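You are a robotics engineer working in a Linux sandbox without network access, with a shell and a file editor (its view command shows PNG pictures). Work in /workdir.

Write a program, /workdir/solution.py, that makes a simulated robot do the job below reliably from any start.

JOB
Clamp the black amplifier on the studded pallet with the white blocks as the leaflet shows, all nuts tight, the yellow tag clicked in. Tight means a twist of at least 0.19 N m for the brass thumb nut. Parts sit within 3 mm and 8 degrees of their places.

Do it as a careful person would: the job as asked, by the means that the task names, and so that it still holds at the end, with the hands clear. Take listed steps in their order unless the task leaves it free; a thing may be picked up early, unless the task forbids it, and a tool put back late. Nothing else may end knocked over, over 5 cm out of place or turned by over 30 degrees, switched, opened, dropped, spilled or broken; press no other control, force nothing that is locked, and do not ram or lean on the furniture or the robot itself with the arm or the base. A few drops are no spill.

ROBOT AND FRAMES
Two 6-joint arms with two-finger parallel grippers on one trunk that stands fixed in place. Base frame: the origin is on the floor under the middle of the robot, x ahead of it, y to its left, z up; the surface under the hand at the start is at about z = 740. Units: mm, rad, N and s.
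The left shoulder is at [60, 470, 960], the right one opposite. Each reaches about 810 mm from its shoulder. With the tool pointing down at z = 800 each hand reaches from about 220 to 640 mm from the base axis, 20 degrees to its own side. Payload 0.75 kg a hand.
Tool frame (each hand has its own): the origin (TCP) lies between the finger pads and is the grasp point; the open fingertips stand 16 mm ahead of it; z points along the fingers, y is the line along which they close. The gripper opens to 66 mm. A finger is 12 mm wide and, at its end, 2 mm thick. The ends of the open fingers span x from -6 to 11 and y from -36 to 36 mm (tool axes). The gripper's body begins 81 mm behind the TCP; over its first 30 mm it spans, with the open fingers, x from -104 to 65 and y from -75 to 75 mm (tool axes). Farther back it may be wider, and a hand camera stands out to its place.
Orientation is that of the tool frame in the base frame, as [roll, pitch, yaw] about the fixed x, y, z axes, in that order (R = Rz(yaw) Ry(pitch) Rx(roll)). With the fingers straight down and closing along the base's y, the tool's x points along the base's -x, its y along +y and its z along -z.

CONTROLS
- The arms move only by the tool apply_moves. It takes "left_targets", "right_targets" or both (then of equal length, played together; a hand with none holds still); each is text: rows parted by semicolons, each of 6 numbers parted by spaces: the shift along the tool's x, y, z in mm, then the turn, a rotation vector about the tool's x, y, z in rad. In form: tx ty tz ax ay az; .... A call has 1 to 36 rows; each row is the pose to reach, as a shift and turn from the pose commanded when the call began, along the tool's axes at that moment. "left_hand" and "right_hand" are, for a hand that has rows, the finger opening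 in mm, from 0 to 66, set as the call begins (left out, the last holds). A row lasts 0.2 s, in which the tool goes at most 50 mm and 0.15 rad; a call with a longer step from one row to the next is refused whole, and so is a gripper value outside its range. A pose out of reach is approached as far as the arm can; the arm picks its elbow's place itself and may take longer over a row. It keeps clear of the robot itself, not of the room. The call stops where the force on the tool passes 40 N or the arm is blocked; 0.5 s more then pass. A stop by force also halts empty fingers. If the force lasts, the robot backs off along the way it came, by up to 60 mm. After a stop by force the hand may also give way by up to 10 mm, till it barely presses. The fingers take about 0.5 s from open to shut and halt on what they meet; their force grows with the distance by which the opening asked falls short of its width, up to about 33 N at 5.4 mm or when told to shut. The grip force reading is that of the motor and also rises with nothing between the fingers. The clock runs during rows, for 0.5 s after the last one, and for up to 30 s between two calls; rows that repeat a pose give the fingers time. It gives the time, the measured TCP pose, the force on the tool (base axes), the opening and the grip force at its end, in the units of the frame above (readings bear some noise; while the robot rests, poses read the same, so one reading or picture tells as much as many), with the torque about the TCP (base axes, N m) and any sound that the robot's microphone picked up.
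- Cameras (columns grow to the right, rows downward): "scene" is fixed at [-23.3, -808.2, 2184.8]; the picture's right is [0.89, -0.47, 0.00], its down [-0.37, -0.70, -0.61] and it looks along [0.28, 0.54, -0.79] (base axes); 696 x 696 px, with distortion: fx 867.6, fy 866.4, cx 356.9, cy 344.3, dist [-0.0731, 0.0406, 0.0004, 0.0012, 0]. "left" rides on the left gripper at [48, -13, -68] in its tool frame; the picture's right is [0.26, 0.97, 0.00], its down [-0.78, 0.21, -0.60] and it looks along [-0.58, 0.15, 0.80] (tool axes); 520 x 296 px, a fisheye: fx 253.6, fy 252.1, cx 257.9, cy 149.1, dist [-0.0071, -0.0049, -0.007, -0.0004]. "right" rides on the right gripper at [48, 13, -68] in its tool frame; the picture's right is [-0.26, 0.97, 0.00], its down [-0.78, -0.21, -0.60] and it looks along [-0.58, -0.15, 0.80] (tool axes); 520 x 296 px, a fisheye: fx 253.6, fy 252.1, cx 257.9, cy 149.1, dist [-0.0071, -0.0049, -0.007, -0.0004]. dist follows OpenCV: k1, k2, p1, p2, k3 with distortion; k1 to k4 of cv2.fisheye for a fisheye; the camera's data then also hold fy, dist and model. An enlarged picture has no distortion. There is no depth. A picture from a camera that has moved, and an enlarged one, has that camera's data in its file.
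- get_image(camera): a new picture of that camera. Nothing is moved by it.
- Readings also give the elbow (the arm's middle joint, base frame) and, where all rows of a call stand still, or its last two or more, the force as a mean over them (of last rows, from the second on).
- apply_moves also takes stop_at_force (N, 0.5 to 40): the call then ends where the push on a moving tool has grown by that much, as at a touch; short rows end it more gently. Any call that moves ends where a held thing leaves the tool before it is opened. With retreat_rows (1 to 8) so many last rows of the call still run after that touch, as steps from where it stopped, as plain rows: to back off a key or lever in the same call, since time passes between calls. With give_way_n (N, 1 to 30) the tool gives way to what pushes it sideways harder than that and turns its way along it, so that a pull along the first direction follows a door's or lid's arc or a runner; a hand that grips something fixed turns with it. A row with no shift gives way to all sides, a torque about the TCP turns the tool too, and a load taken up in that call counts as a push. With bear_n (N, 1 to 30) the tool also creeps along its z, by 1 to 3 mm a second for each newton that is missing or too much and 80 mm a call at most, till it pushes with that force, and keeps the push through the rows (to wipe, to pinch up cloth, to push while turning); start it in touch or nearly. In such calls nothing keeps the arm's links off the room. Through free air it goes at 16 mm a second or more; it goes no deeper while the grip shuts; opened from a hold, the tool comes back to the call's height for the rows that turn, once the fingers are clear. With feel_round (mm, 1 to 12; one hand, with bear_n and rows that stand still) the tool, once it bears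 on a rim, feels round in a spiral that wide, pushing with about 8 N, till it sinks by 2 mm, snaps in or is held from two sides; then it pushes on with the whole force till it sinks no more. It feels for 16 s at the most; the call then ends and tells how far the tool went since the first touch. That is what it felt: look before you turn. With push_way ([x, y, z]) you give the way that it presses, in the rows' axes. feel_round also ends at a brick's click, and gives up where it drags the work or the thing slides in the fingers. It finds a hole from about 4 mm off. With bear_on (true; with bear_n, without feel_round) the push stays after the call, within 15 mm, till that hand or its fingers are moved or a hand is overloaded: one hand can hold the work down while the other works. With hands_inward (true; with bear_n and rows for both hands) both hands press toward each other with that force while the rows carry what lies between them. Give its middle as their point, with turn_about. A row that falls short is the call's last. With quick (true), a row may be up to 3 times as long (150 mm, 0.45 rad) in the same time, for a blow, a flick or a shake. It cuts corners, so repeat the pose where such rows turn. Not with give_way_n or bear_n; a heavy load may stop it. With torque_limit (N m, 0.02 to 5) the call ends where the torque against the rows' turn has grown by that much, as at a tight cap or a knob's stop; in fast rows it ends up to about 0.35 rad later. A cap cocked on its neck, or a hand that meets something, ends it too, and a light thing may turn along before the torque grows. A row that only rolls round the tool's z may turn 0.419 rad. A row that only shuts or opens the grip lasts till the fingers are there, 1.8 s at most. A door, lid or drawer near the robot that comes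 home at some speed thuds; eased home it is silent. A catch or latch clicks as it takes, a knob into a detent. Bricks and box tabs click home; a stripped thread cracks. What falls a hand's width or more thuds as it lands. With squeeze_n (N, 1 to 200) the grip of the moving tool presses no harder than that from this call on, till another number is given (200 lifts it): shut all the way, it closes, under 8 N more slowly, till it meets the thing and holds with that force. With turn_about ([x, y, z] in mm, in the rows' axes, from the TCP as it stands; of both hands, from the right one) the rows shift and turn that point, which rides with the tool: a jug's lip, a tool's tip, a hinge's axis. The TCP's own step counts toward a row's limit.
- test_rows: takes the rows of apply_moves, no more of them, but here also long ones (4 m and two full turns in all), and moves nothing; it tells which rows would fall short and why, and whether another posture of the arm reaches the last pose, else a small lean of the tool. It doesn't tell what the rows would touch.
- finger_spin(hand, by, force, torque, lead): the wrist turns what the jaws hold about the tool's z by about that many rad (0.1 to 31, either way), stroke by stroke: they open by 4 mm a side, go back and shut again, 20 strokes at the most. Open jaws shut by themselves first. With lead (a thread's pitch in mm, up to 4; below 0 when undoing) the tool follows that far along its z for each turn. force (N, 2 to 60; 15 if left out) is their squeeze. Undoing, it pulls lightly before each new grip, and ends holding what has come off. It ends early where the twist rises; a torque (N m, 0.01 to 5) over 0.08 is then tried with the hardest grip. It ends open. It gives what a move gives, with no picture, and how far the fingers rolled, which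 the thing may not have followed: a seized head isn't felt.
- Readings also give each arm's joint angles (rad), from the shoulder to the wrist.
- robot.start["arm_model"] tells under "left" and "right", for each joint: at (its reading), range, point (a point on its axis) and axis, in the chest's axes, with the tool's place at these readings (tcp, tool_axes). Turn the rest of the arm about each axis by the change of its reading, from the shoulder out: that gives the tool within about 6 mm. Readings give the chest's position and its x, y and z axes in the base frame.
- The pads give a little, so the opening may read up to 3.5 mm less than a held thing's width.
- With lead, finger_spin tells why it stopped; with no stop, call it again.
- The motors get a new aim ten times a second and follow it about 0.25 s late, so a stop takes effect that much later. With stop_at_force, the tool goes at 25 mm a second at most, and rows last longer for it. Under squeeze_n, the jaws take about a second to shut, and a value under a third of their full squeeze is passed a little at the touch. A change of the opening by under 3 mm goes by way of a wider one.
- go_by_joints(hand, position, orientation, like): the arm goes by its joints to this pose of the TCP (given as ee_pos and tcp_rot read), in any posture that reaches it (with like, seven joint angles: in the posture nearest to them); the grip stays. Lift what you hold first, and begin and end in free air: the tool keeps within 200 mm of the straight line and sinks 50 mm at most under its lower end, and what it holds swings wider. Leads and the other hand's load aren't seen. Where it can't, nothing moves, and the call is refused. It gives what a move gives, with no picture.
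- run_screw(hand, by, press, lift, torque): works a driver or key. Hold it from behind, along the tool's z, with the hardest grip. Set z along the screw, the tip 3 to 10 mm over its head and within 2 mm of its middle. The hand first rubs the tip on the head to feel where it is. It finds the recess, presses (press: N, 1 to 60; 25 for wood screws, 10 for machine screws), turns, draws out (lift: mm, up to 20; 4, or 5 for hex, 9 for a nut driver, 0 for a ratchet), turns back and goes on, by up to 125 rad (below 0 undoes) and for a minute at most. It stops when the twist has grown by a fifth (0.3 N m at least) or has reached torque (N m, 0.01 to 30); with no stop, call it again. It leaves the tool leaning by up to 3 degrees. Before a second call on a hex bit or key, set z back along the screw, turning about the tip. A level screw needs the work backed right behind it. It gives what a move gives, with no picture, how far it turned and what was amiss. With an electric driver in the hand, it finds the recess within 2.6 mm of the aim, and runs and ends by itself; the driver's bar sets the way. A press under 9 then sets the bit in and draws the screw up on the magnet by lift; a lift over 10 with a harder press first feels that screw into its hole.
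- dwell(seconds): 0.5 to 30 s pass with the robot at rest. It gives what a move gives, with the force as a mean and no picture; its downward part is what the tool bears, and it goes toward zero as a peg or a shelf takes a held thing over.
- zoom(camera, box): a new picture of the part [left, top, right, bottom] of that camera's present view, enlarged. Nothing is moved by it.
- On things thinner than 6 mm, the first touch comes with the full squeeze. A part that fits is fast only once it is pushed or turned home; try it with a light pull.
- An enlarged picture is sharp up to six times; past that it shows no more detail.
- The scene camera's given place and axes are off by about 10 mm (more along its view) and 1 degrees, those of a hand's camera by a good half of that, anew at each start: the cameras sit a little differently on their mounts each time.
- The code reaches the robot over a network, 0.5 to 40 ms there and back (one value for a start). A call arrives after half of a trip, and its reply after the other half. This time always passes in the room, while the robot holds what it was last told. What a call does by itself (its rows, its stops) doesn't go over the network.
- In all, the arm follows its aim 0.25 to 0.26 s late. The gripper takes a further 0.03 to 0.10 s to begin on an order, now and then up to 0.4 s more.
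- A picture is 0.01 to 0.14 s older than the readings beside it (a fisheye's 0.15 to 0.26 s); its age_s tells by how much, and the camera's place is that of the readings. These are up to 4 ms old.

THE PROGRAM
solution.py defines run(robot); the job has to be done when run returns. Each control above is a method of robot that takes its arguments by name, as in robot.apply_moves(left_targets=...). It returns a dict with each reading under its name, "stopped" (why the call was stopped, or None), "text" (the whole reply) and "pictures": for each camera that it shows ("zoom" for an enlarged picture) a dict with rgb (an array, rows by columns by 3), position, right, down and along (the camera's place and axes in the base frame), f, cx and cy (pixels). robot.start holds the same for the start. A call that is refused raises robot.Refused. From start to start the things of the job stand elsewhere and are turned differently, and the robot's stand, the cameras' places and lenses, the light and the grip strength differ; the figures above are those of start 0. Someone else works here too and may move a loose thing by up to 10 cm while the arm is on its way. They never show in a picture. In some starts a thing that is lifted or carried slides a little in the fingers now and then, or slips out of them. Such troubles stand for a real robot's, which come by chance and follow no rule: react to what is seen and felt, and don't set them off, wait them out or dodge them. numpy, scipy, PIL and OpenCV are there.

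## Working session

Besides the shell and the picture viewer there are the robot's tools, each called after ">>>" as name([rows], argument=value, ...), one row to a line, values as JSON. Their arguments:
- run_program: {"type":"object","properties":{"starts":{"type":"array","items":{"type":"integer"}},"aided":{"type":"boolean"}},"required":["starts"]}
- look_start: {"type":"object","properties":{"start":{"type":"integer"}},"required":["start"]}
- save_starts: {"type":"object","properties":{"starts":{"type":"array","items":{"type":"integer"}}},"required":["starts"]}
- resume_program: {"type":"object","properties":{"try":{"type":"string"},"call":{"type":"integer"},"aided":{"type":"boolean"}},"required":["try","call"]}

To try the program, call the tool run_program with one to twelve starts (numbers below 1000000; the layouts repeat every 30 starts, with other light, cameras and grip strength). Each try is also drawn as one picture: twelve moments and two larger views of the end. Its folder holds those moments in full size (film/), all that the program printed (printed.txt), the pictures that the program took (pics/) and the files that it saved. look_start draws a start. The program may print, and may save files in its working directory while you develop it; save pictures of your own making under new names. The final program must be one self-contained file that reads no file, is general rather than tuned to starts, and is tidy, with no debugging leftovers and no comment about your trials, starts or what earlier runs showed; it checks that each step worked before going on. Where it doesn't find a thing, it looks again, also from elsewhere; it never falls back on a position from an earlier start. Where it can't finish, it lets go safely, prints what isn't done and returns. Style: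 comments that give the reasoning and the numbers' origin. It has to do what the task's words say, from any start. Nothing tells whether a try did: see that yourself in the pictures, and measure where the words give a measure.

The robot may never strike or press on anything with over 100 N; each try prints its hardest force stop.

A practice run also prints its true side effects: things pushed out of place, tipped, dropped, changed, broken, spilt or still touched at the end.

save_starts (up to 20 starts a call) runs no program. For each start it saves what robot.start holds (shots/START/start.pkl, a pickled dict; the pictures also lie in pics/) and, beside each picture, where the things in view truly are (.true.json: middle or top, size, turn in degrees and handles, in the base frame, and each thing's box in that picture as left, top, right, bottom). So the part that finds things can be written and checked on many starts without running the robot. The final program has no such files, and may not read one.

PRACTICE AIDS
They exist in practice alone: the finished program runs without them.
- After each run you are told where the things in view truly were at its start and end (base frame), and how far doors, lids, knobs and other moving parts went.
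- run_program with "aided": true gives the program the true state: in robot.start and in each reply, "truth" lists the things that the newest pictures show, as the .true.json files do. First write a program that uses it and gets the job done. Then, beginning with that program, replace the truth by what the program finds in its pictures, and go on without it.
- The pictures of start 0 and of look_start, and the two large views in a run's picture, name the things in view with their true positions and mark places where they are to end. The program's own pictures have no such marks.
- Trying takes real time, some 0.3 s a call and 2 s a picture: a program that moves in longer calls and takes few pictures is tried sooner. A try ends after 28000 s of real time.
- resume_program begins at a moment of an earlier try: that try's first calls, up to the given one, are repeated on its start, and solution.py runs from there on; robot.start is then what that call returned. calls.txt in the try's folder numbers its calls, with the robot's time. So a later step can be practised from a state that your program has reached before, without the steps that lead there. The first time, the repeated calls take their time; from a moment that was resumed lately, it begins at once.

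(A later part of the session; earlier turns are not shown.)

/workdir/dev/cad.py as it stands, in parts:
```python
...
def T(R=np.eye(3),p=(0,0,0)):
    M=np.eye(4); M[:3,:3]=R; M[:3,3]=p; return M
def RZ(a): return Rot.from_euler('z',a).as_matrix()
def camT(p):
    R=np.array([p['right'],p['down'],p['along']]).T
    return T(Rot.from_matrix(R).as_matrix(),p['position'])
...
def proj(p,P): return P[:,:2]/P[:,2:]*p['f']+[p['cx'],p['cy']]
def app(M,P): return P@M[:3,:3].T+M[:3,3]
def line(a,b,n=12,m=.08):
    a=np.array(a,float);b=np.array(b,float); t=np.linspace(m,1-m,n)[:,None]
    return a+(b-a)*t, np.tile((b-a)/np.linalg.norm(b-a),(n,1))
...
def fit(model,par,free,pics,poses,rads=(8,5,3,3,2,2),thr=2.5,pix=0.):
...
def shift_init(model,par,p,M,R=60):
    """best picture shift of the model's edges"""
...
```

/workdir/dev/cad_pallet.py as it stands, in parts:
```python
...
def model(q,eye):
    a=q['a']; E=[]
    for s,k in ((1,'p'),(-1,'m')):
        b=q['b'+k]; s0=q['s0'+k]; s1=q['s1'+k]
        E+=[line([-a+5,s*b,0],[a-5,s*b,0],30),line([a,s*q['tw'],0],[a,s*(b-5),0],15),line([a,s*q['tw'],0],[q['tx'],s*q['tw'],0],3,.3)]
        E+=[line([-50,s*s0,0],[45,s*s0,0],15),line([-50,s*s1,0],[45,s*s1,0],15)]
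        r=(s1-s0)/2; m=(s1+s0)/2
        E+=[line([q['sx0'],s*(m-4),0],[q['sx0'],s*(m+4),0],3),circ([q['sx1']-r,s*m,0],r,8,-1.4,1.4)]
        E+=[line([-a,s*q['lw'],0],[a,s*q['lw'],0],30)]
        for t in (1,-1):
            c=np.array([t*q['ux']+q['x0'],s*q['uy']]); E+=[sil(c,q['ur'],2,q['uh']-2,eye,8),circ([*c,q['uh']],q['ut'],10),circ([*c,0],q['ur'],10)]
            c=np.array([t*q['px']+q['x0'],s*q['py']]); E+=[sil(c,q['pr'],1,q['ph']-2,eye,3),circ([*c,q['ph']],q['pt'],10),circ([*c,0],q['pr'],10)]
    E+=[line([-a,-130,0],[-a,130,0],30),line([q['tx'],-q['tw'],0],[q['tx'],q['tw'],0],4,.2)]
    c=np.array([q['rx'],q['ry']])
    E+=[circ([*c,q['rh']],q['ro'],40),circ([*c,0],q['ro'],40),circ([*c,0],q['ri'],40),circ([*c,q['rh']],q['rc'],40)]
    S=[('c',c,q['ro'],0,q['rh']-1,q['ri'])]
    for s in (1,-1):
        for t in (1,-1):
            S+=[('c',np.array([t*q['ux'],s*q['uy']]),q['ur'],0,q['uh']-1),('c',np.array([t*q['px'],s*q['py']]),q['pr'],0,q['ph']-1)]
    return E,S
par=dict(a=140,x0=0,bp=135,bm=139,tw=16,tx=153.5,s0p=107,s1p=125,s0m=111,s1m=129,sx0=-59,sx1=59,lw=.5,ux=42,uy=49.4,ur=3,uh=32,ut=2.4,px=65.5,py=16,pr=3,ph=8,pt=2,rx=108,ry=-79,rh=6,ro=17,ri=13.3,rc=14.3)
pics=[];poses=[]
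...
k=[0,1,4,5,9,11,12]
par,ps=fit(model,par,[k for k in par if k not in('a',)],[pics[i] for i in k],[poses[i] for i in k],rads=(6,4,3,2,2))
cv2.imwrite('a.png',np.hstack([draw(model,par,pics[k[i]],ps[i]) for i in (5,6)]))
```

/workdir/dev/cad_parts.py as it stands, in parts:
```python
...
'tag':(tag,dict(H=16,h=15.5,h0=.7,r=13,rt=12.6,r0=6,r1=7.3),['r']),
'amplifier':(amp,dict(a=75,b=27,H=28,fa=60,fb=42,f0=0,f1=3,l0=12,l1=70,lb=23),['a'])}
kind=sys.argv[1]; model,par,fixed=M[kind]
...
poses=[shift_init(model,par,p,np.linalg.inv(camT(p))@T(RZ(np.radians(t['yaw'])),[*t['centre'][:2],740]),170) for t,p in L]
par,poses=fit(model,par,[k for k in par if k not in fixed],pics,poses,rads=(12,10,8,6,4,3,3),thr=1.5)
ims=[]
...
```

View /workdir/dev/b.png

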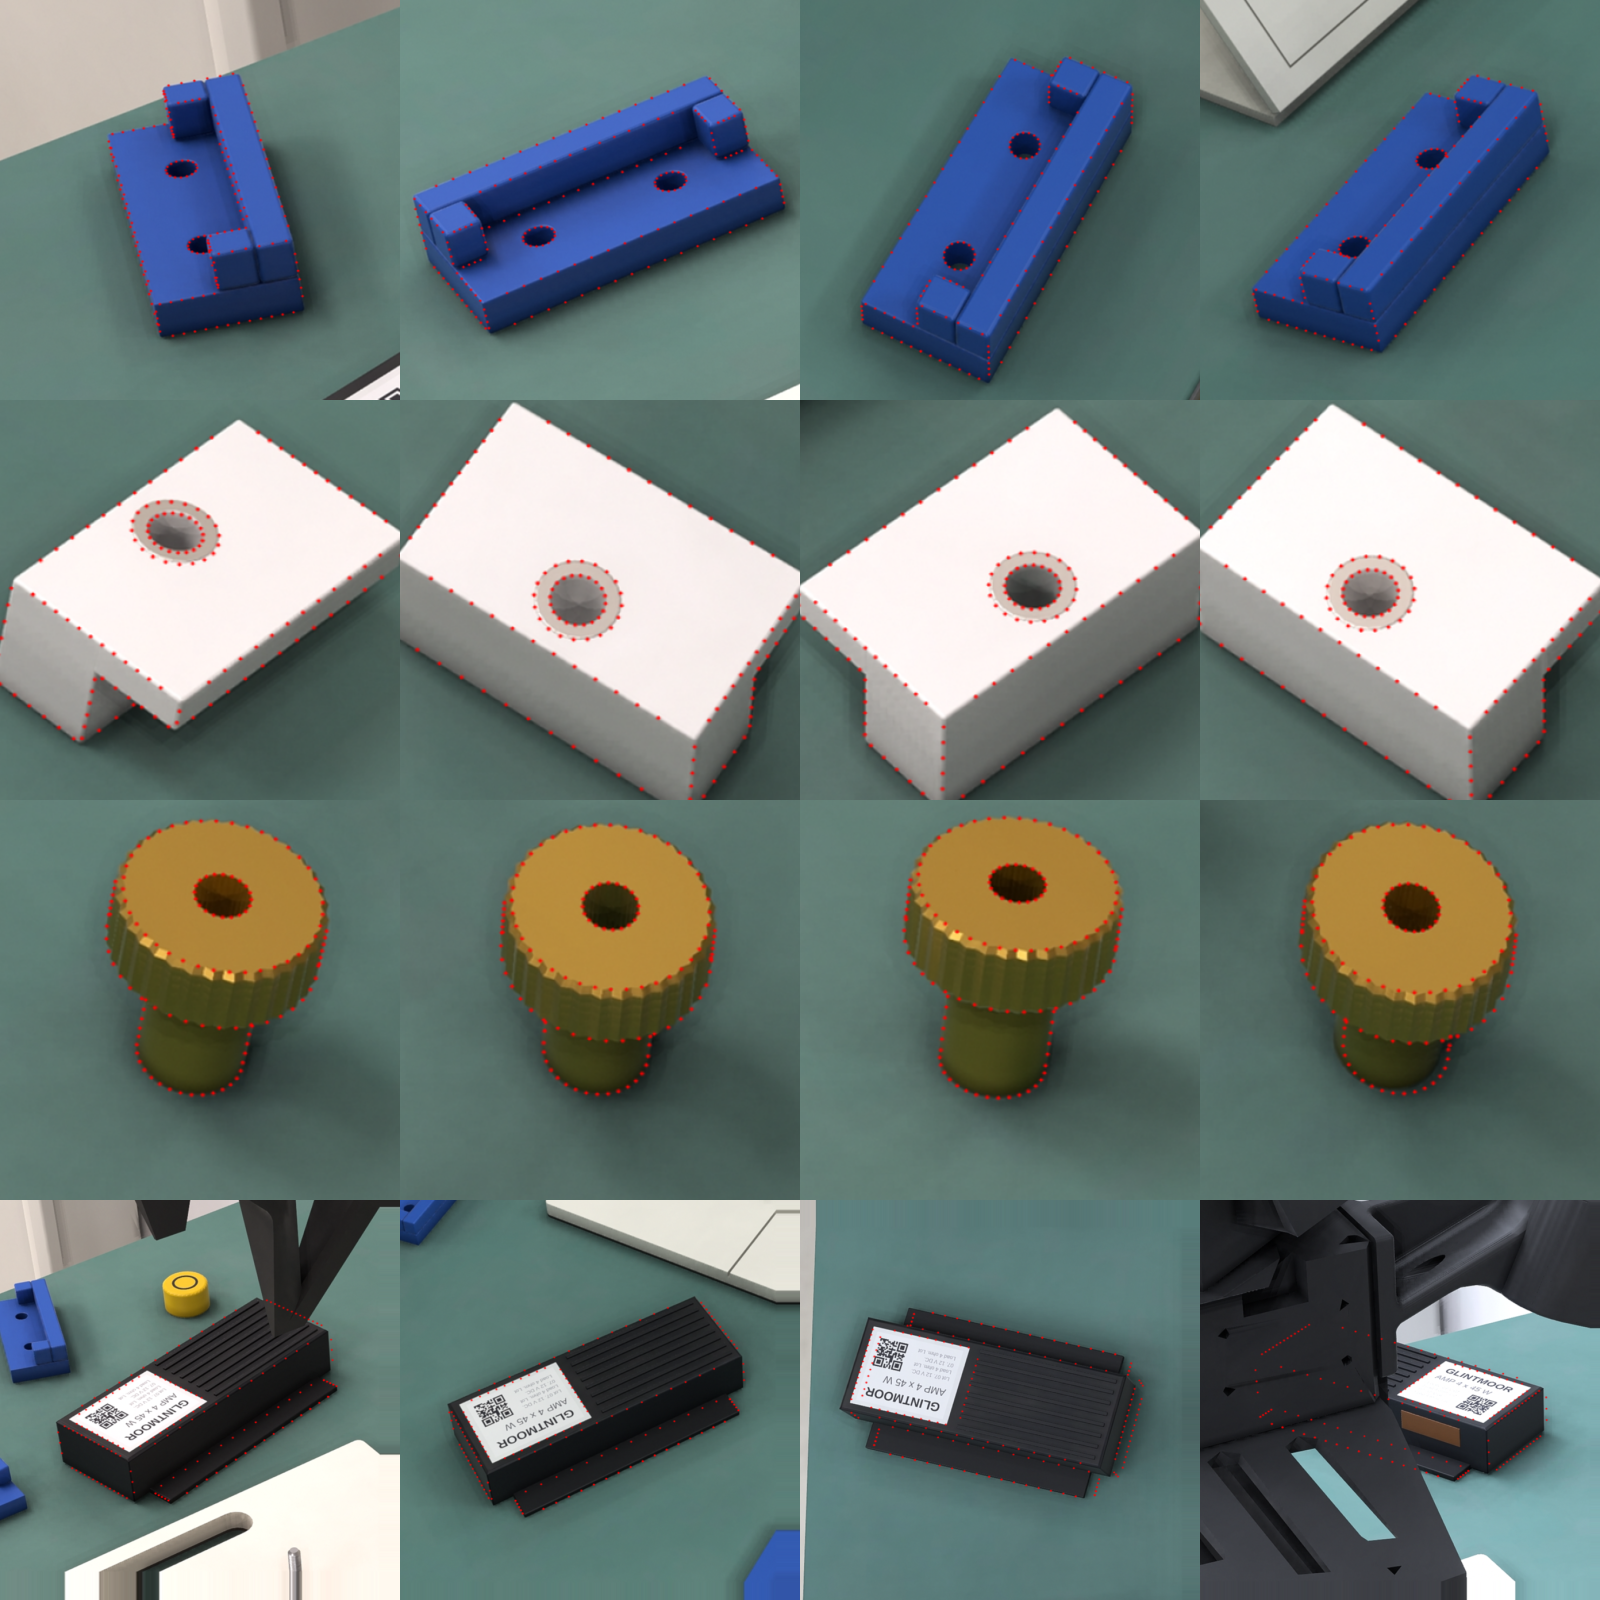

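```bash
cd /workdir/dev; export OMP_NUM_THREADS=1 OPENBLAS_NUM_THREADS=1; cat > rect.py <<'E'
from cad import *
def rect(p,W,x,y,z=0):
    X,Y=np.meshgrid(x,y); P=np.c_[X.ravel(),Y.ravel(),np.full(X.size,z)]
    uv=proj(p,app(W,P)).astype(np.float32).reshape(*X.shape,2)
    return cv2.remap(p['rgb'],uv[...,0],uv[...,1],cv2.INTER_LINEAR).astype(float)
def edges(pr,s,thr=4):
    g=np.gradient(gaussian_filter(pr,1.5)); a=abs(g)
    i=np.where((a[1:-1]>a[:-2])&(a[1:-1]>=a[2:])&(a[1:-1]>thr))[0]+1
    return [(round(float(s[k]),1),int(g[k])) for k in i]
d=pickle.load(open(f'../runs/007_start24/shots.pkl','rb'))
p=d['out'][0]['pic']
def outline(q,eye):
    E=[line([-135,q['b'],0],[135,q['b'],0],30),line([-135,-q['b'],0],[135,-q['b'],0],30),line([-140,-130,0],[-140,130,0],30),line([140,25,0],[140,130,0],15),line([140,-25,0],[140,-130,0],15)]
    return E,[]
t=d['truth'][0]; R=RZ(np.radians(t['yaw'])); W=T(R,np.array([*t['centre'][:2],752])-R@[7,0,0])
M=shift_init(outline,dict(b=137),p,np.linalg.inv(camT(p))@W)
q,(M,)=fit(outline,dict(b=137),['b'],[p],[M],rads=(10,6,4,3,2))
s=np.arange(-160,160,.1)
print('y at x=-20..20',edges(rect(p,M,np.arange(-20,20),s).mean((1,2)),s,1))
print('y at tab',edges(rect(p,M,np.arange(143,150),s).mean((1,2)),s,1))
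print('x at y=8',edges(rect(p,M,s,np.arange(6,12)).mean((0,2)),s,2))
print('x at y=118',edges(rect(p,M,s,np.arange(117,120)).mean((0,2)),s,2))
p=d['out'][1]['pic']
print('y line',edges(rect(p,M,np.arange(-20,20),s).mean((1,2)),s,1))
# amp
o=[x for x in d['out'] if x['tag']=='amplifier'][0]; t=o['thing']; p=o['pic']
M=np.linalg.inv(camT(p))@T(RZ(np.radians(t['yaw'])),[*t['centre'][:2],740])
s=np.arange(-110,110,.1)
print('amp x',edges(rect(p,M,s,np.arange(-21,-18),26).mean((0,2)),s,.3))
print('amp y label',edges(rect(p,M,np.arange(30,60),s,26).mean((1,2)),s,.3))
print('amp x flange',edges(rect(p,M,s,np.arange(-38,-35),2).mean((0,2)),s,.3))
print('amp y flange',edges(rect(p,M,np.arange(-30,-10),s,2).mean((1,2)),s,.3))
L=pickle.load(open(f'../runs/005_start9/zooms.pkl','rb'))
a=np.clip(255*(L[3][1]['rgb'][150:620,100:]/255.)**.5,0,255)[:,:,::-1]
b=np.clip(255*(p['rgb'][120:590,:]/255.)**.5,0,255)[:,:,::-1]
cv2.imwrite('a.png',np.hstack([a,b]))
E
python3 rect.py
```

```text
median res 0.056600715467258825 {'b': 136.99}
y at x=-20..20 [(-136.9, 13), (-135.9, -1), (-127.3, 2), (-126.3, -20), (-125.3, 1), (-110.2, -1), (-108.4, 14), (-107.5, -1), (0.5, 2), (1.5, -15), (3.0, 13), (4.0, -1), (107.7, 2), (108.8, -17), (109.9, 1), (122.6, -3), (123.6, 7), (126.6, 12), (127.8, -1), (135.9, 1), (137.0, -16), (138.2, 1)]
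y at tab [(-15.6, 10), (-14.9, -2), (-13.8, 12), (-13.0, -1), (0.5, 1), (1.5, -16), (3.1, 14), (16.9, 1), (18.1, -17)]
x at y=8 [(-140.0, 23), (-139.3, -2), (152.5, 2), (153.4, -17)]
x at y=118 [(-139.9, 19), (-59.8, 2), (-59.0, -19), (58.8, 16), (60.0, -2), (139.9, -17)]
y line [(-124.0, 3), (-109.9, -1), (-109.4, 8), (-108.5, 18), (-107.9, -1), (0.8, 1), (1.4, -22), (2.1, 3), (3.0, 19), (3.6, -1), (102.2, -10), (102.8, -10)]
amp x [(-108.9, 11), (-100.9, 0), (-93.6, 0), (-88.9, 0), (-87.8, 0), (-86.8, 0), (-86.2, 0), (-84.9, 0), (-83.2, 0), (-82.9, 0), (-82.3, 0), (-81.7, 0), (-80.0, 0), (-78.7, 0), (-77.1, -3), (-76.4, 0), (-75.2, 0), (-71.3, 0), (-70.8, -3), (-70.2, 2), (-69.6, -1), (-69.0, 3), (-68.1, 0), (-67.5, 0), (-66.4, -3), (-65.9, 2), (-64.9, 0), (-64.3, 0), (-63.5, 0), (-62.8, 0), (-61.6, 0), (-61.1, 0), (-60.3, 0), (-59.7, 0), (-59.1, 0), (-58.6, 0), (-55.9, 0), (-55.3, 0), (-54.7, 0), (-53.8, 0), (-53.3, 0), (-52.6, 0), (-50.7, 0), (-50.1, 0), (-49.5, 0), (-48.7, 0), (-48.1, 0), (-47.5, 0), (-44.9, 0), (-44.3, 0), (-43.7, 0), (-43.0, 0), (-42.4, 0), (-41.8, 0), (-39.0, 0), (-38.6, -1), (-37.7, 0), (-37.1, 0), (-36.6, 0), (-36.0, 0), (-35.0, 0), (-34.0, 0), (-33.4, 0), (-32.7, -1), (-31.8, 0), (-31.4, 0), (-30.8, 0), (-29.8, 0), (-29.4, 0), (-28.2, -1), (-27.7, 0), (-27.0, 0), (-26.2, 1), (-25.6, 0), (-25.1, 0), (-23.8, 0), (-23.1, 0), (-22.4, -1), (-21.9, 1), (-21.0, -1), (-20.3, 1), (-19.4, 0), (-18.7, 0), (-16.6, -1), (-15.9, 0), (-15.0, 0), (-13.4, 0), (-12.0, 0), (-11.3, 0), (-10.7, 0), (-10.1, 0), (-9.2, 0), (-8.7, 0), (-7.5, -1), (-7.1, 0), (-6.1, 0), (-5.5, 0), (-4.9, 0), (-4.1, 0), (-3.3, 0), (-2.4, 0), (-1.6, 0), (-1.1, 0), (-0.3, 0), (0.3, 1), (1.3, 0), (1.7, 0), (3.5, 0), (4.8, 0), (5.6, 0), (6.2, 0), (8.7, 0), (9.2, 0), (10.0, 0), (10.8, 1), (11.5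, 0), (12.1, 1), (17.1, 0), (17.8, 30), (18.5, -2), (20.8, 1), (23.3, 0), (23.9, -6), (24.3, 7), (25.5, -3), (25.9, 2), (26.4, -2), (27.2, -4), (27.6, 7), (28.8, -6), (29.2, 5), (29.8, -5), (30.2, 6), (30.8, -2), (31.9, 3), (34.1, -5), (34.8, 7), (35.5, -4), (36.8, 5), (37.8, -3), (38.6, 2), (39.0, -2), (39.7, 3), (40.7, -7), (41.2, 5), (42.0, -4), (42.5, 3), (43.0, -4), (43.4, 3), (44.3, -2), (44.7, 4), (50.8, 1), (51.5, -32), (52.2, 33), (52.9, -22), (53.6, 1), (54.1, -1), (55.2, 19), (55.9, -30), (56.8, 33), (57.4, -20), (58.3, 9), (58.9, -6), (59.8, 16), (60.5, -17), (61.3, 21), (62.0, -31), (62.8, 29), (63.4, -21), (64.5, 0), (65.7, 21), (66.5, -27), (67.3, 35), (68.0, -1), (70.3, -1), (72.5, 2), (73.0, -32), (73.7, 2), (74.2, 0), (76.7, -3), (77.5, 9), (78.1, -1), (79.5, 0), (80.5, 0), (82.2, 0), (83.3, 0), (85.2, 0), (86.1, 0), (101.9, 0), (102.8, 9), (103.7, 0), (105.6, 0)]
amp y label [(-108.0, 1), (-106.9, 1), (-106.3, 1), (-105.9, 1), (-105.1, 1), (-104.7, 1), (-103.7, 1), (-103.0, 1), (-102.3, 1), (-60.1, 0), (-59.2, 0), (-57.3, 0), (-55.2, 0), (-54.6, 0), (-54.0, -8), (-53.4, 1), (-49.0, 0), (-47.0, 0), (-46.4, 0), (-45.1, 0), (-44.5, 0), (-43.8, 3), (-43.3, -1), (-42.4, 3), (-40.1, -1), (-39.4, 31), (-38.7, -1), (-37.0, 1), (-34.7, 0), (-34.0, -7), (-33.2, 4), (-32.5, -4), (-31.7, -1), (-30.9, 4), (-30.1, 2), (-29.5, -5), (-28.6, 5), (-28.0, -3), (-27.2, -4), (-26.4, 5), (-25.7, -1), (-24.7, -1), (-24.0, 2), (-23.5, -5), (-22.6, 4), (-21.9, -1), (-21.4, 0), (-20.8, -2), (-19.6, 3), (-19.0, -3), (-18.1, 6), (-17.4, 0), (-13.9, -4), (-13.0, -3), (-12.5, 1), (-12.1, -1), (-11.5, 2), (-10.5, -1), (-10.0, 6), (-9.4, 0), (-6.3, 0), (-5.6, -16), (-4.8, 4), (-3.3, 0), (-2.6, 0), (-1.7, -4), (-0.9, 16), (-0.2, 0), (2.6, -1), (4.4, 2), (5.0, -32), (5.7, 1), (7.7, 1),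 (8.3, -2), (8.8, 0), (9.3, -3), (9.8, 2), (12.0, -1), (12.7, 2), (26.4, 2), (26.9, -3), (27.4, 9), (28.0, 0), (28.6, 0), (30.5, 0), (32.4, 0), (33.0, 0)]
amp x flange [(-100.0, 11), (-96.0, 0), (-84.5, 0), (-82.7, 0), (-82.1, 0), (-79.0, 0), (-77.9, 0), (-76.5, 0), (-75.0, 0), (-74.2, 0), (-73.4, 0), (-72.7, 0), (-71.5, 0), (-71.0, -3), (-70.4, 1), (-69.7, 0), (-68.8, 0), (-64.6, -3), (-64.0, 2), (-63.3, 0), (-62.7, 2), (-61.9, 0), (-61.4, 0), (-60.1, -3), (-59.6, 3), (-54.3, 0), (-48.3, 0), (-46.3, 0), (-43.5, 0), (-38.3, 0), (-37.6, 0), (-34.3, 0), (-32.3, 0), (-31.6, 0), (-26.8, 0), (-22.3, 0), (-19.0, 0), (-16.9, 0), (-16.3, 0), (-13.8, 0), (-11.6, 0), (-11.1, 0), (-10.1, 0), (-9.6, 0), (-7.2, 0), (-5.6, 0), (-5.0, 0), (-4.0, 0), (-3.5, 0), (-1.9, 0), (-0.9, 0), (-0.2, 0), (0.5, 0), (1.1, 0), (2.1, 0), (2.6, 0), (3.5, 0), (5.1, 0), (5.8, 0), (6.5, 0), (7.3, 0), (8.2, 0), (8.7, 0), (9.7, 0), (10.5, 0), (11.1, 0), (11.6, 0), (12.6, 0), (13.3, 0), (14.2, 0), (14.7, 0), (15.8, 0), (17.7, 0), (18.7, 0), (19.3, 0), (20.2, 0), (25.4, -1), (26.1, 32), (26.7, -2), (29.1, 1), (31.8, 0), (32.3, -3), (32.8, 3), (33.4, -1), (33.9, -3), (34.4, 3), (35.0, -4), (35.5, 0), (36.0, 1), (36.6, -1), (37.0, 2), (37.3, -2), (37.7, 5), (38.3, -4), (38.8, 3), (39.8, -3), (40.3, 1), (40.7, -2), (41.3, 3), (42.3, -3), (42.8, 3), (43.4, -3), (43.8, 0), (44.1, -1), (44.6, 3), (45.1, -3), (45.5, 0), (45.8, -1), (46.2, 3), (46.7, -3), (47.1, 3), (47.5, -3), (48.1, 3), (48.6, 0), (49.4, 0), (50.0, -3), (50.6, 4), (51.5, -3), (52.2, 3), (52.8, -2), (53.2, 0), (53.5, -1), (53.9, 3), (59.8, 1), (60.5, -30), (61.3, 21), (62.1, -10), (63.1, 2), (63.7, -2), (64.4, 12), (65.1, -23), (65.9, 31), (66.6, -22), (67.5, 20), (68.2, -27), (69.0, 12), (69.8, 9), (70.4, -1), (71.3, -3), (72.3, 4), (73.5, -15), (75.1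, 16), (75.9, -12), (76.8, 21), (77.5, 0), (79.8, -1), (82.0, 2), (82.6, -33), (83.3, 1), (86.3, -3), (87.2, 10), (87.8, 0), (89.2, 0), (90.2, 0), (91.6, 0), (92.2, 0), (93.1, 0), (95.8, 0)]
amp y flange [(-64.3, 0), (-63.5, 0), (-61.5, 0), (-59.4, 0), (-58.7, 0), (-58.1, -8), (-57.5, 1), (-53.8, 0), (-51.1, 0), (-50.4, 0), (-49.1, 0), (-48.4, 0), (-47.8, 3), (-47.2, -2), (-46.3, 3), (-45.5, 0), (-44.2, 0), (-43.7, 1), (-42.6, 0), (-42.0, -4), (-41.5, 3), (-37.9, -1), (-37.3, 2), (-36.2, 0), (-35.7, -4), (-35.1, 3), (-31.5, -1), (-31.0, 2), (-29.8, 0), (-29.3, -4), (-28.8, 3), (-27.6, 0), (-25.1, -1), (-24.6, 2), (-23.4, 0), (-22.9, -4), (-22.4, 3), (-19.9, 0), (-18.7, -1), (-18.2, 2), (-17.1, 0), (-16.5, -3), (-16.0, 3), (-13.5, 0), (-12.4, -1), (-11.8, 2), (-10.7, 0), (-10.2, -4), (-9.7, 2), (-7.1, 0), (-6.0, -1), (-5.5, 2), (-4.3, 0), (-3.8, -3), (-3.3, 2), (-0.7, 0), (0.4, -1), (0.9, 2), (2.1, 0), (2.6, -2), (3.1, 2), (5.1, 1), (5.6, -2), (6.5, -2), (7.2, 2), (8.4, 0), (9.4, -1), (10.1, 1), (24.2, 1), (24.6, -3), (25.2, 9), (25.8, 0), (26.5, 0), (28.3, 0), (30.3, 0), (31.0, 0), (104.8, -2), (105.5, -2), (106.2, -2), (106.9, -2), (107.8, -2), (108.4, -2)][ WARN:0@1.355] global loadsave.cpp:1063 imwrite_ Unsupported depth image for selected encoder is fallbacked to CV_8U.
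```

View /workdir/dev/a.png

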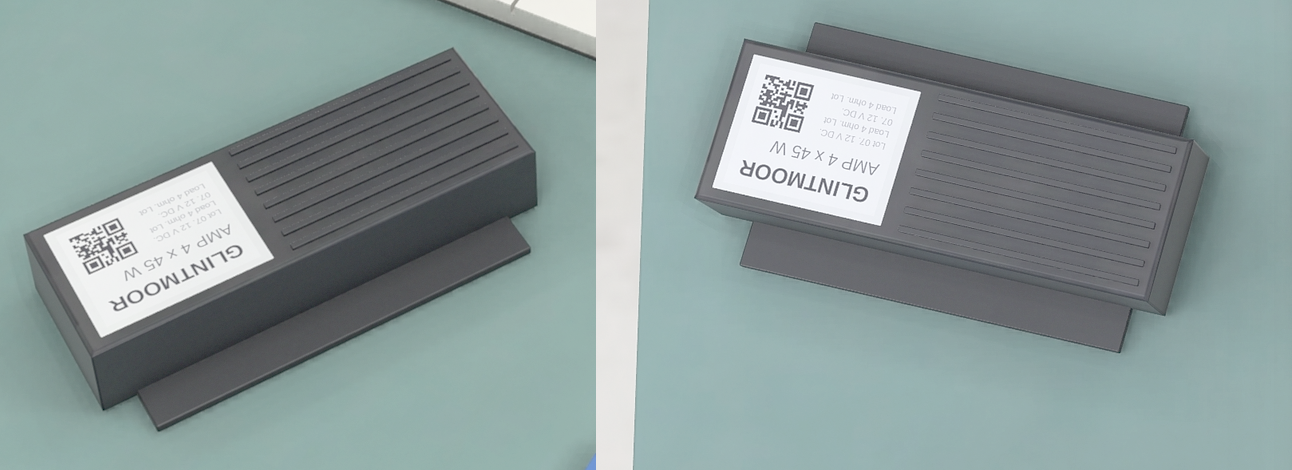

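```bash
cd /workdir/dev; export OMP_NUM_THREADS=1 OPENBLAS_NUM_THREADS=1
python3 - <<'E'
import re
s=open('cad_pallet.py').read()
s=s.replace("bp=135,bm=139,tw=16,tx=153.5,s0p=107,s1p=125,s0m=111,s1m=129,sx0=-59,sx1=59,lw=.5","bp=134.75,bm=139.25,tw=16,tx=153.5,s0p=106.5,s1p=124.4,s0m=110.7,s1m=128.6,sx0=-59,sx1=59,lw=.75,y0=0").replace("px=65.5","px=66").replace("ry=-79","ry=-80").replace("uh=32","uh=31")
s=s.replace("s*q['uy']]); E","s*q['uy']+q['y0']]); E").replace("s*q['py']]); E","s*q['py']+q['y0']]); E")
s=s.replace("line([-a,s*q['lw'],0],[a,s*q['lw'],0],30)","line([-a,s*.75,0],[a,s*.75,0],10)").replace("not in('a',)","not in('a','lw')").replace("rads=(6,4,3,2,2)","rads=(3,2,2,1.5)")
open('cad_pallet.py','w').write(s)
s=open('cad_parts.py').read()
s=s.replace("H=28,fa=60,fb=42,f0=0,f1=3,l0=12,l1=70,lb=23),['a']","H=27,fa=63,fb=42,f0=0,f1=3,l0=15,l1=70.5,lb=22.5),['a','f0']").replace("['r'])","['r','H'])")
s=s.replace("[:10]\n","[:10]\nif kind=='amplifier': L=[L[i] for i in (0,1,2)]\n")
s=s.replace("par,poses=fit(","_,poses=fit(model,par,[],pics,poses,rads=(14,12,10,8,6,4),thr=1.5)\npar,poses=fit(").replace("rads=(12,10,8,6,4,3,3)","rads=(4,3,3,2,2)")
open('cad_parts.py','w').write(s)
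E
python3 cad_pallet.py | tail -5 & (for k in tag amplifier; do python3 cad_parts.py $k; done); wait;  python3 -c "
import cv2,numpy as np
a=cv2.imread('a.png');b=cv2.imread('cad_amplifier.png')
cv2.imwrite('b.png',np.vstack([cv2.resize(a,(1200,600)),b]))"
```

```text
median res 0.5188133541924203 {}
median res 0.1598331357145059 {'h': 15.36, 'h0': 0.68, 'rt': 12.79, 'r0': 5.97, 'r1': 7.51}
median res 0.552817196049134 {}
median res 0.18884311327130765 {'b': 27.09, 'H': 26.76, 'fa': 63.87, 'fb': 42.4, 'f1': 2.53, 'l0': 13.5, 'l1': 69.72, 'lb': 22.58}
median res 0.4971872494518108 {}
[ 0.4004723  12.14617772 -2.90778156] [ 5.02938651 -3.50946405  0.08261805]
median res 0.563743081849073 {}
[-0.64936288 11.56562755 -3.2295032 ] [ 4.70951642 -3.43833914  0.37066693]
median res 0.14530937422787715 {'x0': -0.02, 'bp': 134.95, 'bm': 139.27, 'tw': 15.92, 'tx': 153.48, 's0p': 106.81, 's1p': 124.61, 's0m': 110.81, 's1m': 128.67, 'sx0': -58.94, 'sx1': 58.86, 'y0': -1.83, 'ux': 42.1, 'uy': 49.29, 'ur': 2.96, 'uh': 31.52, 'ut': 2.32, 'px': 66.14, 'py': 16.08, 'pr': 3.19, 'ph': 8.45, 'pt': 1.86, 'rx': 108.05, 'ry': -80.25, 'rh': 6.01, 'ro': 16.97, 'ri': 13.28, 'rc': 14.25}
```

View /workdir/dev/b.png

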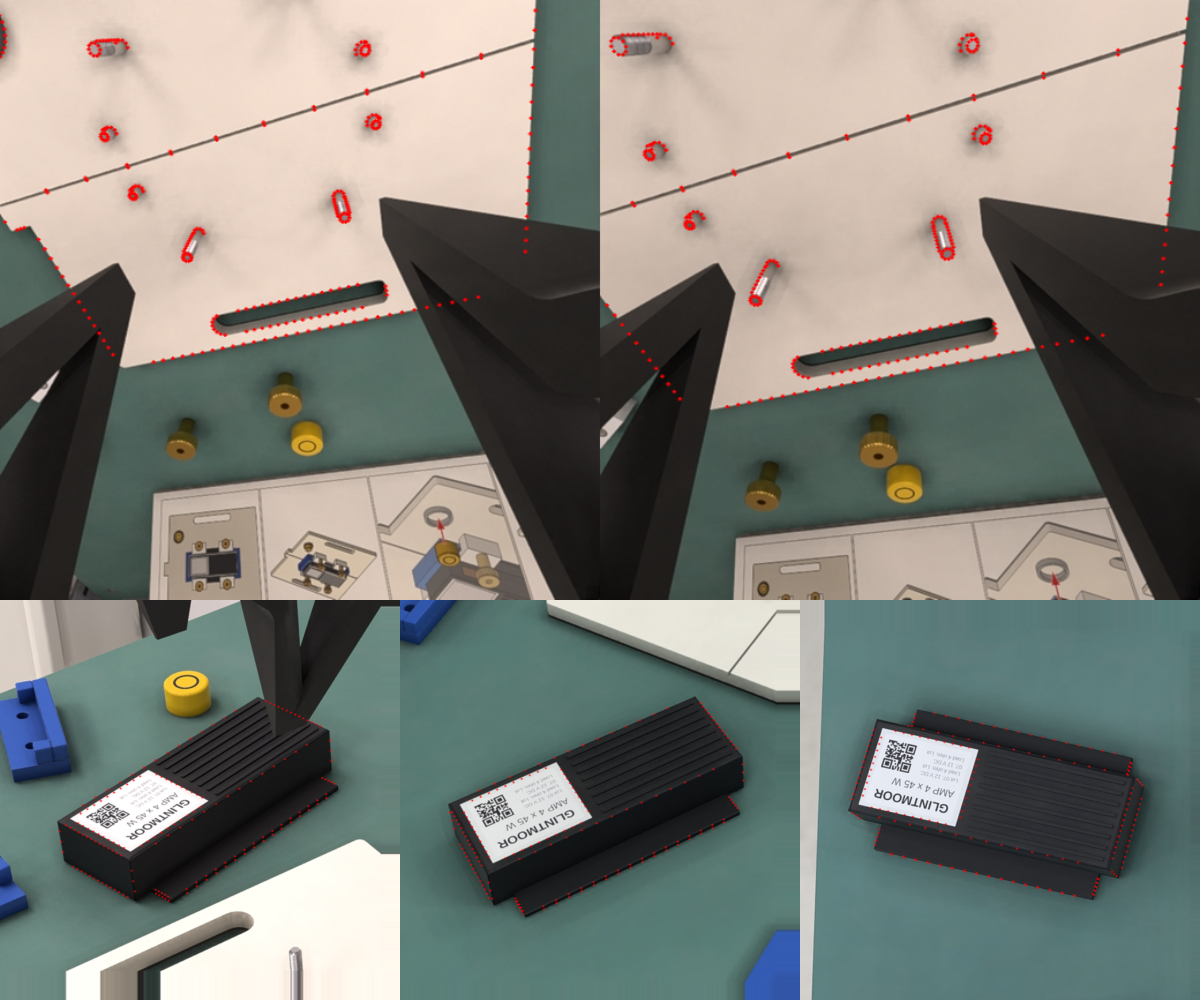

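```bash
cd /workdir; mkdir -p src
python3 - <<'E'
import pickle,numpy as np
from scipy.spatial.transform import Rotation as Rot
for s in (0,5,10):
  d=pickle.load(open(f'shots/{s}/start.pkl','rb'))
  for h in ('left','right'):
    m=d['arm_model'][h]; P=np.array(m['point']); A=np.array(m['axis'])
    print(h,P[1],np.linalg.norm(P[3]-P[1]).round(2),np.linalg.norm(P[5]-P[3]).round(2),np.linalg.norm(m['tcp']-P[5]).round(2), (np.array(m['tool_axes'])@(m['tcp']-P[5])).round(2), np.round(np.array(d[h+'_ee_pos'])-d['chest position']-m['tcp'],2),
      round(np.arctan2(np.hypot(*(P[3]-P[1])[:2]),(P[3]-P[1])[2])-m['at'][1],4), np.round(np.array(d[h+'_elbow'])-d['chest position']-P[3],1))
E
```

```text
left [ 60. 470.   0.] 305.86 299.98 199.75 [ 2.0000e-02 -1.0000e-02  1.9975e+02] [-0.1  0.1 -0.2] 0.1958 [ 2.5  0.1 -1.5]
right [  60. -470.    0.] 305.8 300.05 199.76 [ 4.0000e-02 -4.0000e-02  1.9976e+02] [ 0.2  0.2 -0.2] 0.1958 [ 2.3  1.9 -1.6]
left [ 60. 470.   0.] 305.83 299.93 199.74 [1.0000e-02 6.0000e-02 1.9973e+02] [0.1 0.1 0.1] 0.196 [-0.1 -1.4  0.4]
right [  60. -470.    0.] 305.9 299.93 199.75 [6.0000e-02 0.0000e+00 1.9975e+02] [-0.1  0.   0. ] 0.1961 [-0.2  0.9  0.6]
left [ 60. 470.   0.] 305.84 299.98 199.75 [ 1.3000e-01 -0.0000e+00  1.9974e+02] [ 0.1  0.1 -0.2] 0.1962 [ 0.  -0.3  1.1]
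right [  60. -470.    0.] 305.91 299.98 199.74 [1.1000e-01 6.0000e-02 1.9974e+02] [ 0.3 -0.1  0.2] 0.196 [ 0.7 -2.4  0.9]
```

```bash
cd /workdir; cat > dev/kin.py <<'E'
import numpy as np, cv2, pickle, time
from scipy.spatial.transform import Rotation as Rot
def pose(R=np.eye(3),p=(0,0,0)):
    M=np.eye(4); M[:3,:3]=R; M[:3,3]=p; return M
def RZ(a): c,s=np.cos(a),np.sin(a); return np.array([[c,-s,0],[s,c,0],[0,0,1]])
def RY(a): c,s=np.cos(a),np.sin(a); return np.array([[c,0,s],[0,1,0],[-s,0,c]])
inv=np.linalg.inv
L1,L2,L3,OFF=305.86,300.,199.75,0.196
def fk(sh,q):
    Z=RZ(q[0]); A=Z@RY(q[1]+OFF); B=Z@RY(q[1]+q[2]); R=B@RZ(q[3])@RY(q[4])@RZ(q[5])
    return pose(R,sh+L1*A[:,2]+L2*B[:,2]+L3*R[:,2])
def ik(sh,T):
    w=T[:3,3]-L3*T[:3,2]-sh; D=np.linalg.norm(w)
    q0=np.arctan2(w[1],w[0]); b=np.arctan2(np.hypot(w[0],w[1]),w[2])
    a1=np.arccos(np.clip((L1*L1+D*D-L2*L2)/(2*L1*D),-1,1)); a2=np.arccos(np.clip((L2*L2+D*D-L1*L1)/(2*L2*D),-1,1))
    q1=b-a1-OFF; W=(RZ(q0)@RY(b+a2)).T@T[:3,:3]
    return np.array([q0,q1,b+a2-q1,np.arctan2(W[1,2],W[0,2]),np.arccos(W[2,2]),np.arctan2(W[2,1],-W[2,0])])
def down(p,yaw=0.,lean=0.): return pose(RZ(yaw)@RY(np.pi-lean),p)
class Arm:
    def __init__(s,robot,name,log):
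        s.robot=robot; s.name=name; s.log=log; s.sh=np.array([60,470 if name=='left' else -470,960.]); s.upd(robot.start)
        s.cmd=down(s.T[:3,3]+[0,0,0])
    def upd(s,r):
        s.r=r; s.T=pose(Rot.from_euler('xyz',r[s.name+'_tcp_rot']).as_matrix(),r[s.name+'_ee_pos']); s.q=ik(s.sh,s.T)
    def rows(s,Ts,hand=None,tag='',**kw):
        rows=[]
        for T in Ts:
            D=inv(s.cmd)@T; rows.append(np.r_[D[:3,3],Rot.from_matrix(D[:3,:3]).as_rotvec()])
        a={s.name+'_targets':';'.join(' '.join('%.5f'%x for x in r) for r in rows)}
        if hand is not None: a[s.name+'_hand']=hand
        r=s.robot.apply_moves(**a,**kw); s.cmd=Ts[-1]; s.upd(r)
        s.log.append(dict(tag=tag,arm=s.name,cmd=s.cmd,T=s.T,r={k:v for k,v in r.items() if k!='pictures'}))
        return r
    def go(s,T,step=30,hold=1,**kw):
        t=T[:3,3]-s.cmd[:3,3]; w=Rot.from_matrix(s.cmd[:3,:3].T@T[:3,:3]).as_rotvec()
        n=max(1,int(np.ceil(max(np.linalg.norm(t)/step,np.linalg.norm(w)/0.14))))
        return s.rows([pose(s.cmd[:3,:3]@Rot.from_rotvec(w*(i+1)/n).as_matrix(),s.cmd[:3,3]+t*(i+1)/n) for i in range(n)]+[T]*hold,**kw)
    def sync(s,T):
        r=s.robot.go_by_joints(hand=s.name,position=list(T[:3,3]),orientation=list(Rot.from_matrix(T[:3,:3]).as_euler('xyz'))); s.cmd=T; s.upd(r)
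        s.log.append(dict(tag='sync',arm=s.name,cmd=s.cmd,T=s.T,r={k:v for k,v in r.items() if k!='pictures'}))
E
cat dev/kin.py > solution.py; cat >> solution.py <<'E'
def run(robot):
    log=[]
    L=Arm(robot,'left',log); R=Arm(robot,'right',log)
    L.sync(down([300,400,1000])); R.sync(down([380,-80,880]))
    for A,T0 in ((R,down([380,-80,880])),(R,down([330,-250,880],1.0))):
        A.go(T0); q0=ik(A.sh,T0)
        for j in range(6):
            for d in (.03,.02,.01,0,-.01,-.02,-.03,0):
                q=q0.copy(); q[j]+=d; A.go(fk(A.sh,q),hold=2,tag=f'j{j}')
        for k in range(3): 
            A.rows([A.cmd]*10,tag='wait')
        r=robot.dwell(seconds=10); A.upd(r); log.append(dict(tag='dwell',arm='right',cmd=A.cmd,T=A.T,r={k:v for k,v in r.items() if k!='pictures'}))
    pickle.dump(log,open('log.pkl','wb'))
E
```

```text
(no output)
```

>>> run_program(starts=[3])

```text
start 3: the program ran to its end; ended at 151 s after 108 calls; force stops 0; side effects: none; picture: runs/008_start3/film.png
truly, at the start (base frame, mm): studded pallet middle [360.0, -116.0, 762.0], turned -90.0 degrees; blue rest middle [309.0, 214.0, 749.0], turned 138.0 degrees; blue rest middle [303.0, 105.0, 749.0], turned -133.0 degrees; black amplifier middle [449.0, 144.0, 754.0], turned -170.0 degrees; white clamp block middle [488.0, -316.0, 749.0], turned 122.0 degrees; white clamp block middle [423.0, -363.0, 749.0], turned -137.0 degrees; white clamp block middle [569.0, -333.0, 749.0], turned 156.0 degrees; white clamp block middle [477.0, -443.0, 749.0], turned 160.0 degrees; brass thumb nut middle [320.0, -353.0, 754.0], turned -149.0 degrees; brass thumb nut middle [269.0, -327.0, 754.0], turned -96.0 degrees; brass thumb nut middle [578.0, -230.0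, 754.0], turned 57.0 degrees; brass thumb nut middle [546.0, -134.0, 754.0], turned -128.0 degrees; yellow code tag middle [610.0, -132.0, 748.0], turned 7.0 degrees; box of nitrile gloves middle [621.0, -670.0, 1064.0], turned -90.0 degrees
truly, at the end (base frame, mm): studded pallet middle [360.0, -116.0, 762.0], turned -90.0 degrees; blue rest middle [309.0, 214.0, 749.0], turned 138.0 degrees; blue rest middle [303.0, 105.0, 749.0], turned -133.0 degrees; black amplifier middle [449.0, 144.0, 754.0], turned -170.0 degrees; white clamp block middle [488.0, -316.0, 749.0], turned 122.0 degrees; white clamp block middle [423.0, -363.0, 749.0], turned -137.0 degrees; white clamp block middle [569.0, -333.0, 749.0], turned 156.0 degrees; white clamp block middle [477.0, -443.0, 749.0], turned 160.0 degrees; brass thumb nut middle [320.0, -353.0, 754.0], turned -149.0 degrees; brass thumb nut middle [269.0, -327.0, 754.0], turned -96.0 degrees; brass thumb nut middle [578.0, -230.0, 754.0], turned 57.0 degrees; brass thumb nut middle [546.0, -134.0, 754.0], turned -128.0 degrees; yellow code tag middle [610.0, -132.0, 748.0], turned 7.0 degrees
```

```bash
cd /workdir; cat > dev/showlog.py <<'E'
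import sys,glob; sys.path.insert(0,'/workdir/dev')
from kin import *
np.set_printoptions(suppress=True,linewidth=200)
d=sorted(glob.glob('/workdir/runs/*'))[-1]; log=pickle.load(open(d+'/log.pkl','rb'))
sh=np.array([60,-470,960.])
print(log[1]['r']['text'][:80],log[1]['r']['clock'],(log[1]['T']-log[1]['cmd'])[:3,3])
for b in (2,55):
    q0=ik(sh,log[b]['cmd'])
    for j in range(6):
        L=log[b+1+8*j:b+9+8*j]
        print(j,'cmd',[int(round(1000*(ik(sh,l['cmd'])-q0)[j])) for l in L],'lag',[round(float(1000*(ik(sh,l['T'])-ik(sh,l['cmd']))[j]),1) for l in L],'all',(1000*(ik(sh,L[-1]['T'])-q0)).round(1))
    for l in log[b+49:b+53]: print(l['tag'],(1000*(ik(sh,l['T'])-q0)).round(1))
E
python3 dev/showlog.py
```

```text
clock: 4.0
left_ee_pos: [299.4, 398.7, 995.8]
left_tcp_rot: [3.136, -0.016, 3.14 4.0 [-4.3 -5.1 -9.2]
0 cmd [30, 20, 10, 0, -10, -20, -30, 0] lag [-1.2, 5.2, 6.7, 2.9, 4.8, 4.5, 4.4, -4.0] all [-4.  14.6  5.5 -0.3  2.4  0.5]
1 cmd [30, 20, 10, 0, -10, -20, -30, 0] lag [6.3, 15.3, 25.7, 31.2, 34.3, 36.3, 35.7, 9.4] all [-3.   9.4  7.7 -0.9 -0.2  2.8]
2 cmd [30, 20, 10, 0, -10, -20, -30, 0] lag [-2.6, 9.5, 9.5, 6.0, 13.3, 7.7, 11.0, -3.3] all [-2.8 16.4 -3.3 -0.1  4.4  0.7]
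3 cmd [30, 20, 10, 0, -10, -20, -30, 0] lag [-1.9, -0.9, -2.7, -0.3, -2.2, 6.5, -0.7, 1.0] all [-2.1 17.   2.9  1.   1.  -1. ]
4 cmd [30, 20, 10, 0, -10, -20, -30, 0] lag [3.0, 1.5, 1.9, 3.3, -2.4, 0.8, 3.9, -9.7] all [-1.9 17.1  9.2  2.  -9.7 -3.2]
5 cmd [30, 20, 10, 0, -10, -20, -30, 0] lag [-5.1, 2.3, 2.1, 4.1, -0.0, 10.0, -1.4, -5.7] all [-1.5 18.2  4.  -1.8  1.8 -5.7]
wait [-1.4 18.1  4.5 -1.8  1.3 -5.5]
wait [-1.3 17.9  5.7 -1.8  0.4 -5.5]
wait [-1.2 17.8  6.2 -1.8  0.  -5.3]
dwell [-1.2 19.2  4.9 -0.9  2.  -5.7]
0 cmd [30, 20, 10, 0, -10, -20, -30, 0] lag [-2.1, 7.5, 6.9, 6.3, 4.3, 6.7, 5.3, -9.0] all [-9.  21.5  0.2  3.5  3.4 -3.5]
1 cmd [30, 20, 10, 0, -10, -20, -30, 0] lag [7.8, 18.3, 27.6, 24.6, 25.7, 25.2, 25.1, 2.2] all [-2.5  2.2  1.7 -0.8  3.2  1.4]
2 cmd [30, 20, 10, 0, -10, -20, -30, 0] lag [1.2, 11.1, 13.4, 11.0, 15.3, 14.0, 7.0, -4.3] all [-1.3  8.5 -4.3 -1.5  4.8  2.9]
3 cmd [30, 20, 10, 0, -10, -20, -30, 0] lag [-2.7, 4.2, 0.0, 3.9, 2.7, 2.1, -3.3, -7.2] all [-1.7 10.4  0.4 -7.2  9.3  3.8]
4 cmd [30, 20, 10, 0, -10, -20, -30, 0] lag [3.3, 7.5, 6.8, 12.1, 8.1, 5.8, 4.8, 3.8] all [ 0.3 11.6  1.6  0.5  3.8  3.5]
5 cmd [30, 20, 10, 0, -10, -20, -30, 0] lag [1.4, 6.5, 3.2, 3.8, 7.5, 9.4, 4.5, -5.4] all [ 0.3 10.8  3.6  0.3  5.8 -5.4]
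wait [ 0.3 10.8  3.6  0.3  5.8 -5.4]
wait [ 0.1 11.2  3.4  0.3  5.5 -5.6]
wait [-1.  11.6  2.9  2.6  6.3 -6. ]
dwell [-1.2 12.2  2.8  2.6  5.7 -6.2]
```

```bash
cd /workdir; cat dev/kin.py > solution.py; cat >> solution.py <<'E'
BAND=np.array([5,12,7,3,4,4])*1e-3
def run(robot):
    log=[]; pics=[]; rng=np.random.default_rng(0)
    L=Arm(robot,'left',log); R=Arm(robot,'right',log)
    L.sync(down([300,400,1000])); R.sync(down([300,-330,1000]))
    pal=[t for t in robot.start['truth'] if 'pallet' in t['name']][0]
    def snap(A,tag,box=None):
        p=robot.zoom(camera=A.name,box=box)['pictures']['zoom'] if box else robot.get_image(camera=A.name)['pictures'][A.name]
        pics.append(dict(tag=tag,arm=A.name,pic=dict(p),T=A.T,cmd=A.cmd,w=A.r[A.name+'_gripper_width'],elbow=A.r[A.name+'_elbow']))
    def settleB(A,T,n,tag):
        qt=ik(A.sh,T)
        for i in range(n):
            qc=ik(A.sh,A.cmd)+(qt-A.q)*(1 if i else 0)
            A.rows([fk(A.sh,qc+a*BAND) for a in (1.2,1.2,-1.1,-1.1,1,1,-.9,-.9,.7,-.6,.4,-.2,0)],tag=f'{tag}{i}'); log[-1]['target']=T
    def settleA(A,T,n,tag):
        qt=ik(A.sh,T)
        for i in range(n):
            r=np.hypot(*(A.T[:2,3]-A.sh[:2])); sag=np.array([0,.042*r,.01*r,0,2,0])*1e-3
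            e=qt-A.q; qc=ik(A.sh,A.cmd); act=abs(e)>np.array([.6,.6,.8,1.5,1.5,3])*1e-3
            want=qt-sag+np.sign(e)*BAND*.8
            new=np.where(e>0,np.maximum(want,qc+e*.7),np.minimum(want,qc+e*.7))
            A.rows([fk(A.sh,np.where(act,new,qc))]*3,tag=f'{tag}{i}'); log[-1]['target']=T
    for A in (R,L):
        s=1 if A is L else -1
        c=np.array(pal['centre'][:2]); rad=np.arctan2(*(c-A.sh[:2])[::-1]); u=np.array([np.cos(rad),np.sin(rad)])
        A.go(down([*(c-60*u),900],rad))
        k=0
        for yaw,lean,z,d in [(0,0,850,60),(.7,0,840,50),(1.4,0,840,50),(2.1,0,840,50),(2.8,0,840,50),(1.4,0,840,50),(0,0,840,50),(-.7,0,840,50),(-1.4,0,840,50),(-2.1,0,840,50),(-2.8,0,840,50),(-1.4,0,870,80),(0,0,830,10),(0,.3,840,0),(0,.6,850,-40),(.6,.4,850,20),(-.6,.4,850,20),(0,-.3,900,120),(0,0,950,160)]:
            T=down([*(c-d*u),z],rad+yaw,lean); A.go(T,tag='go'); log[-1]['target']=T
            (settleA if k%2 else settleB)(A,T,4,'A' if k%2 else 'B'); k+=1
            snap(A,'pose')
            if k in (1,7): snap(A,'zoom',[130,10,410,290])
        T=down([*(c-50*u),850],rad); A.go(T)
        for j in (0,3,4,5,1,2):
            for d in (.06,-.06):
                q=ik(A.sh,T); q[j]+=d*(.5 if j in (1,2) else 1); A.go(fk(A.sh,q),hold=2); A.go(T,hold=3); snap(A,f'back{j}')
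        for w in (66,54,40,25,10):
            A.rows([A.cmd]*5,hand=w); snap(A,'finger',[130,10,410,290]); snap(A,'fingerf')
        A.go(down([300,s*380,1000]),hand=66)
    pickle.dump((log,pics,pal),open('log.pkl','wb'))
E
```

```text
(no output)
```

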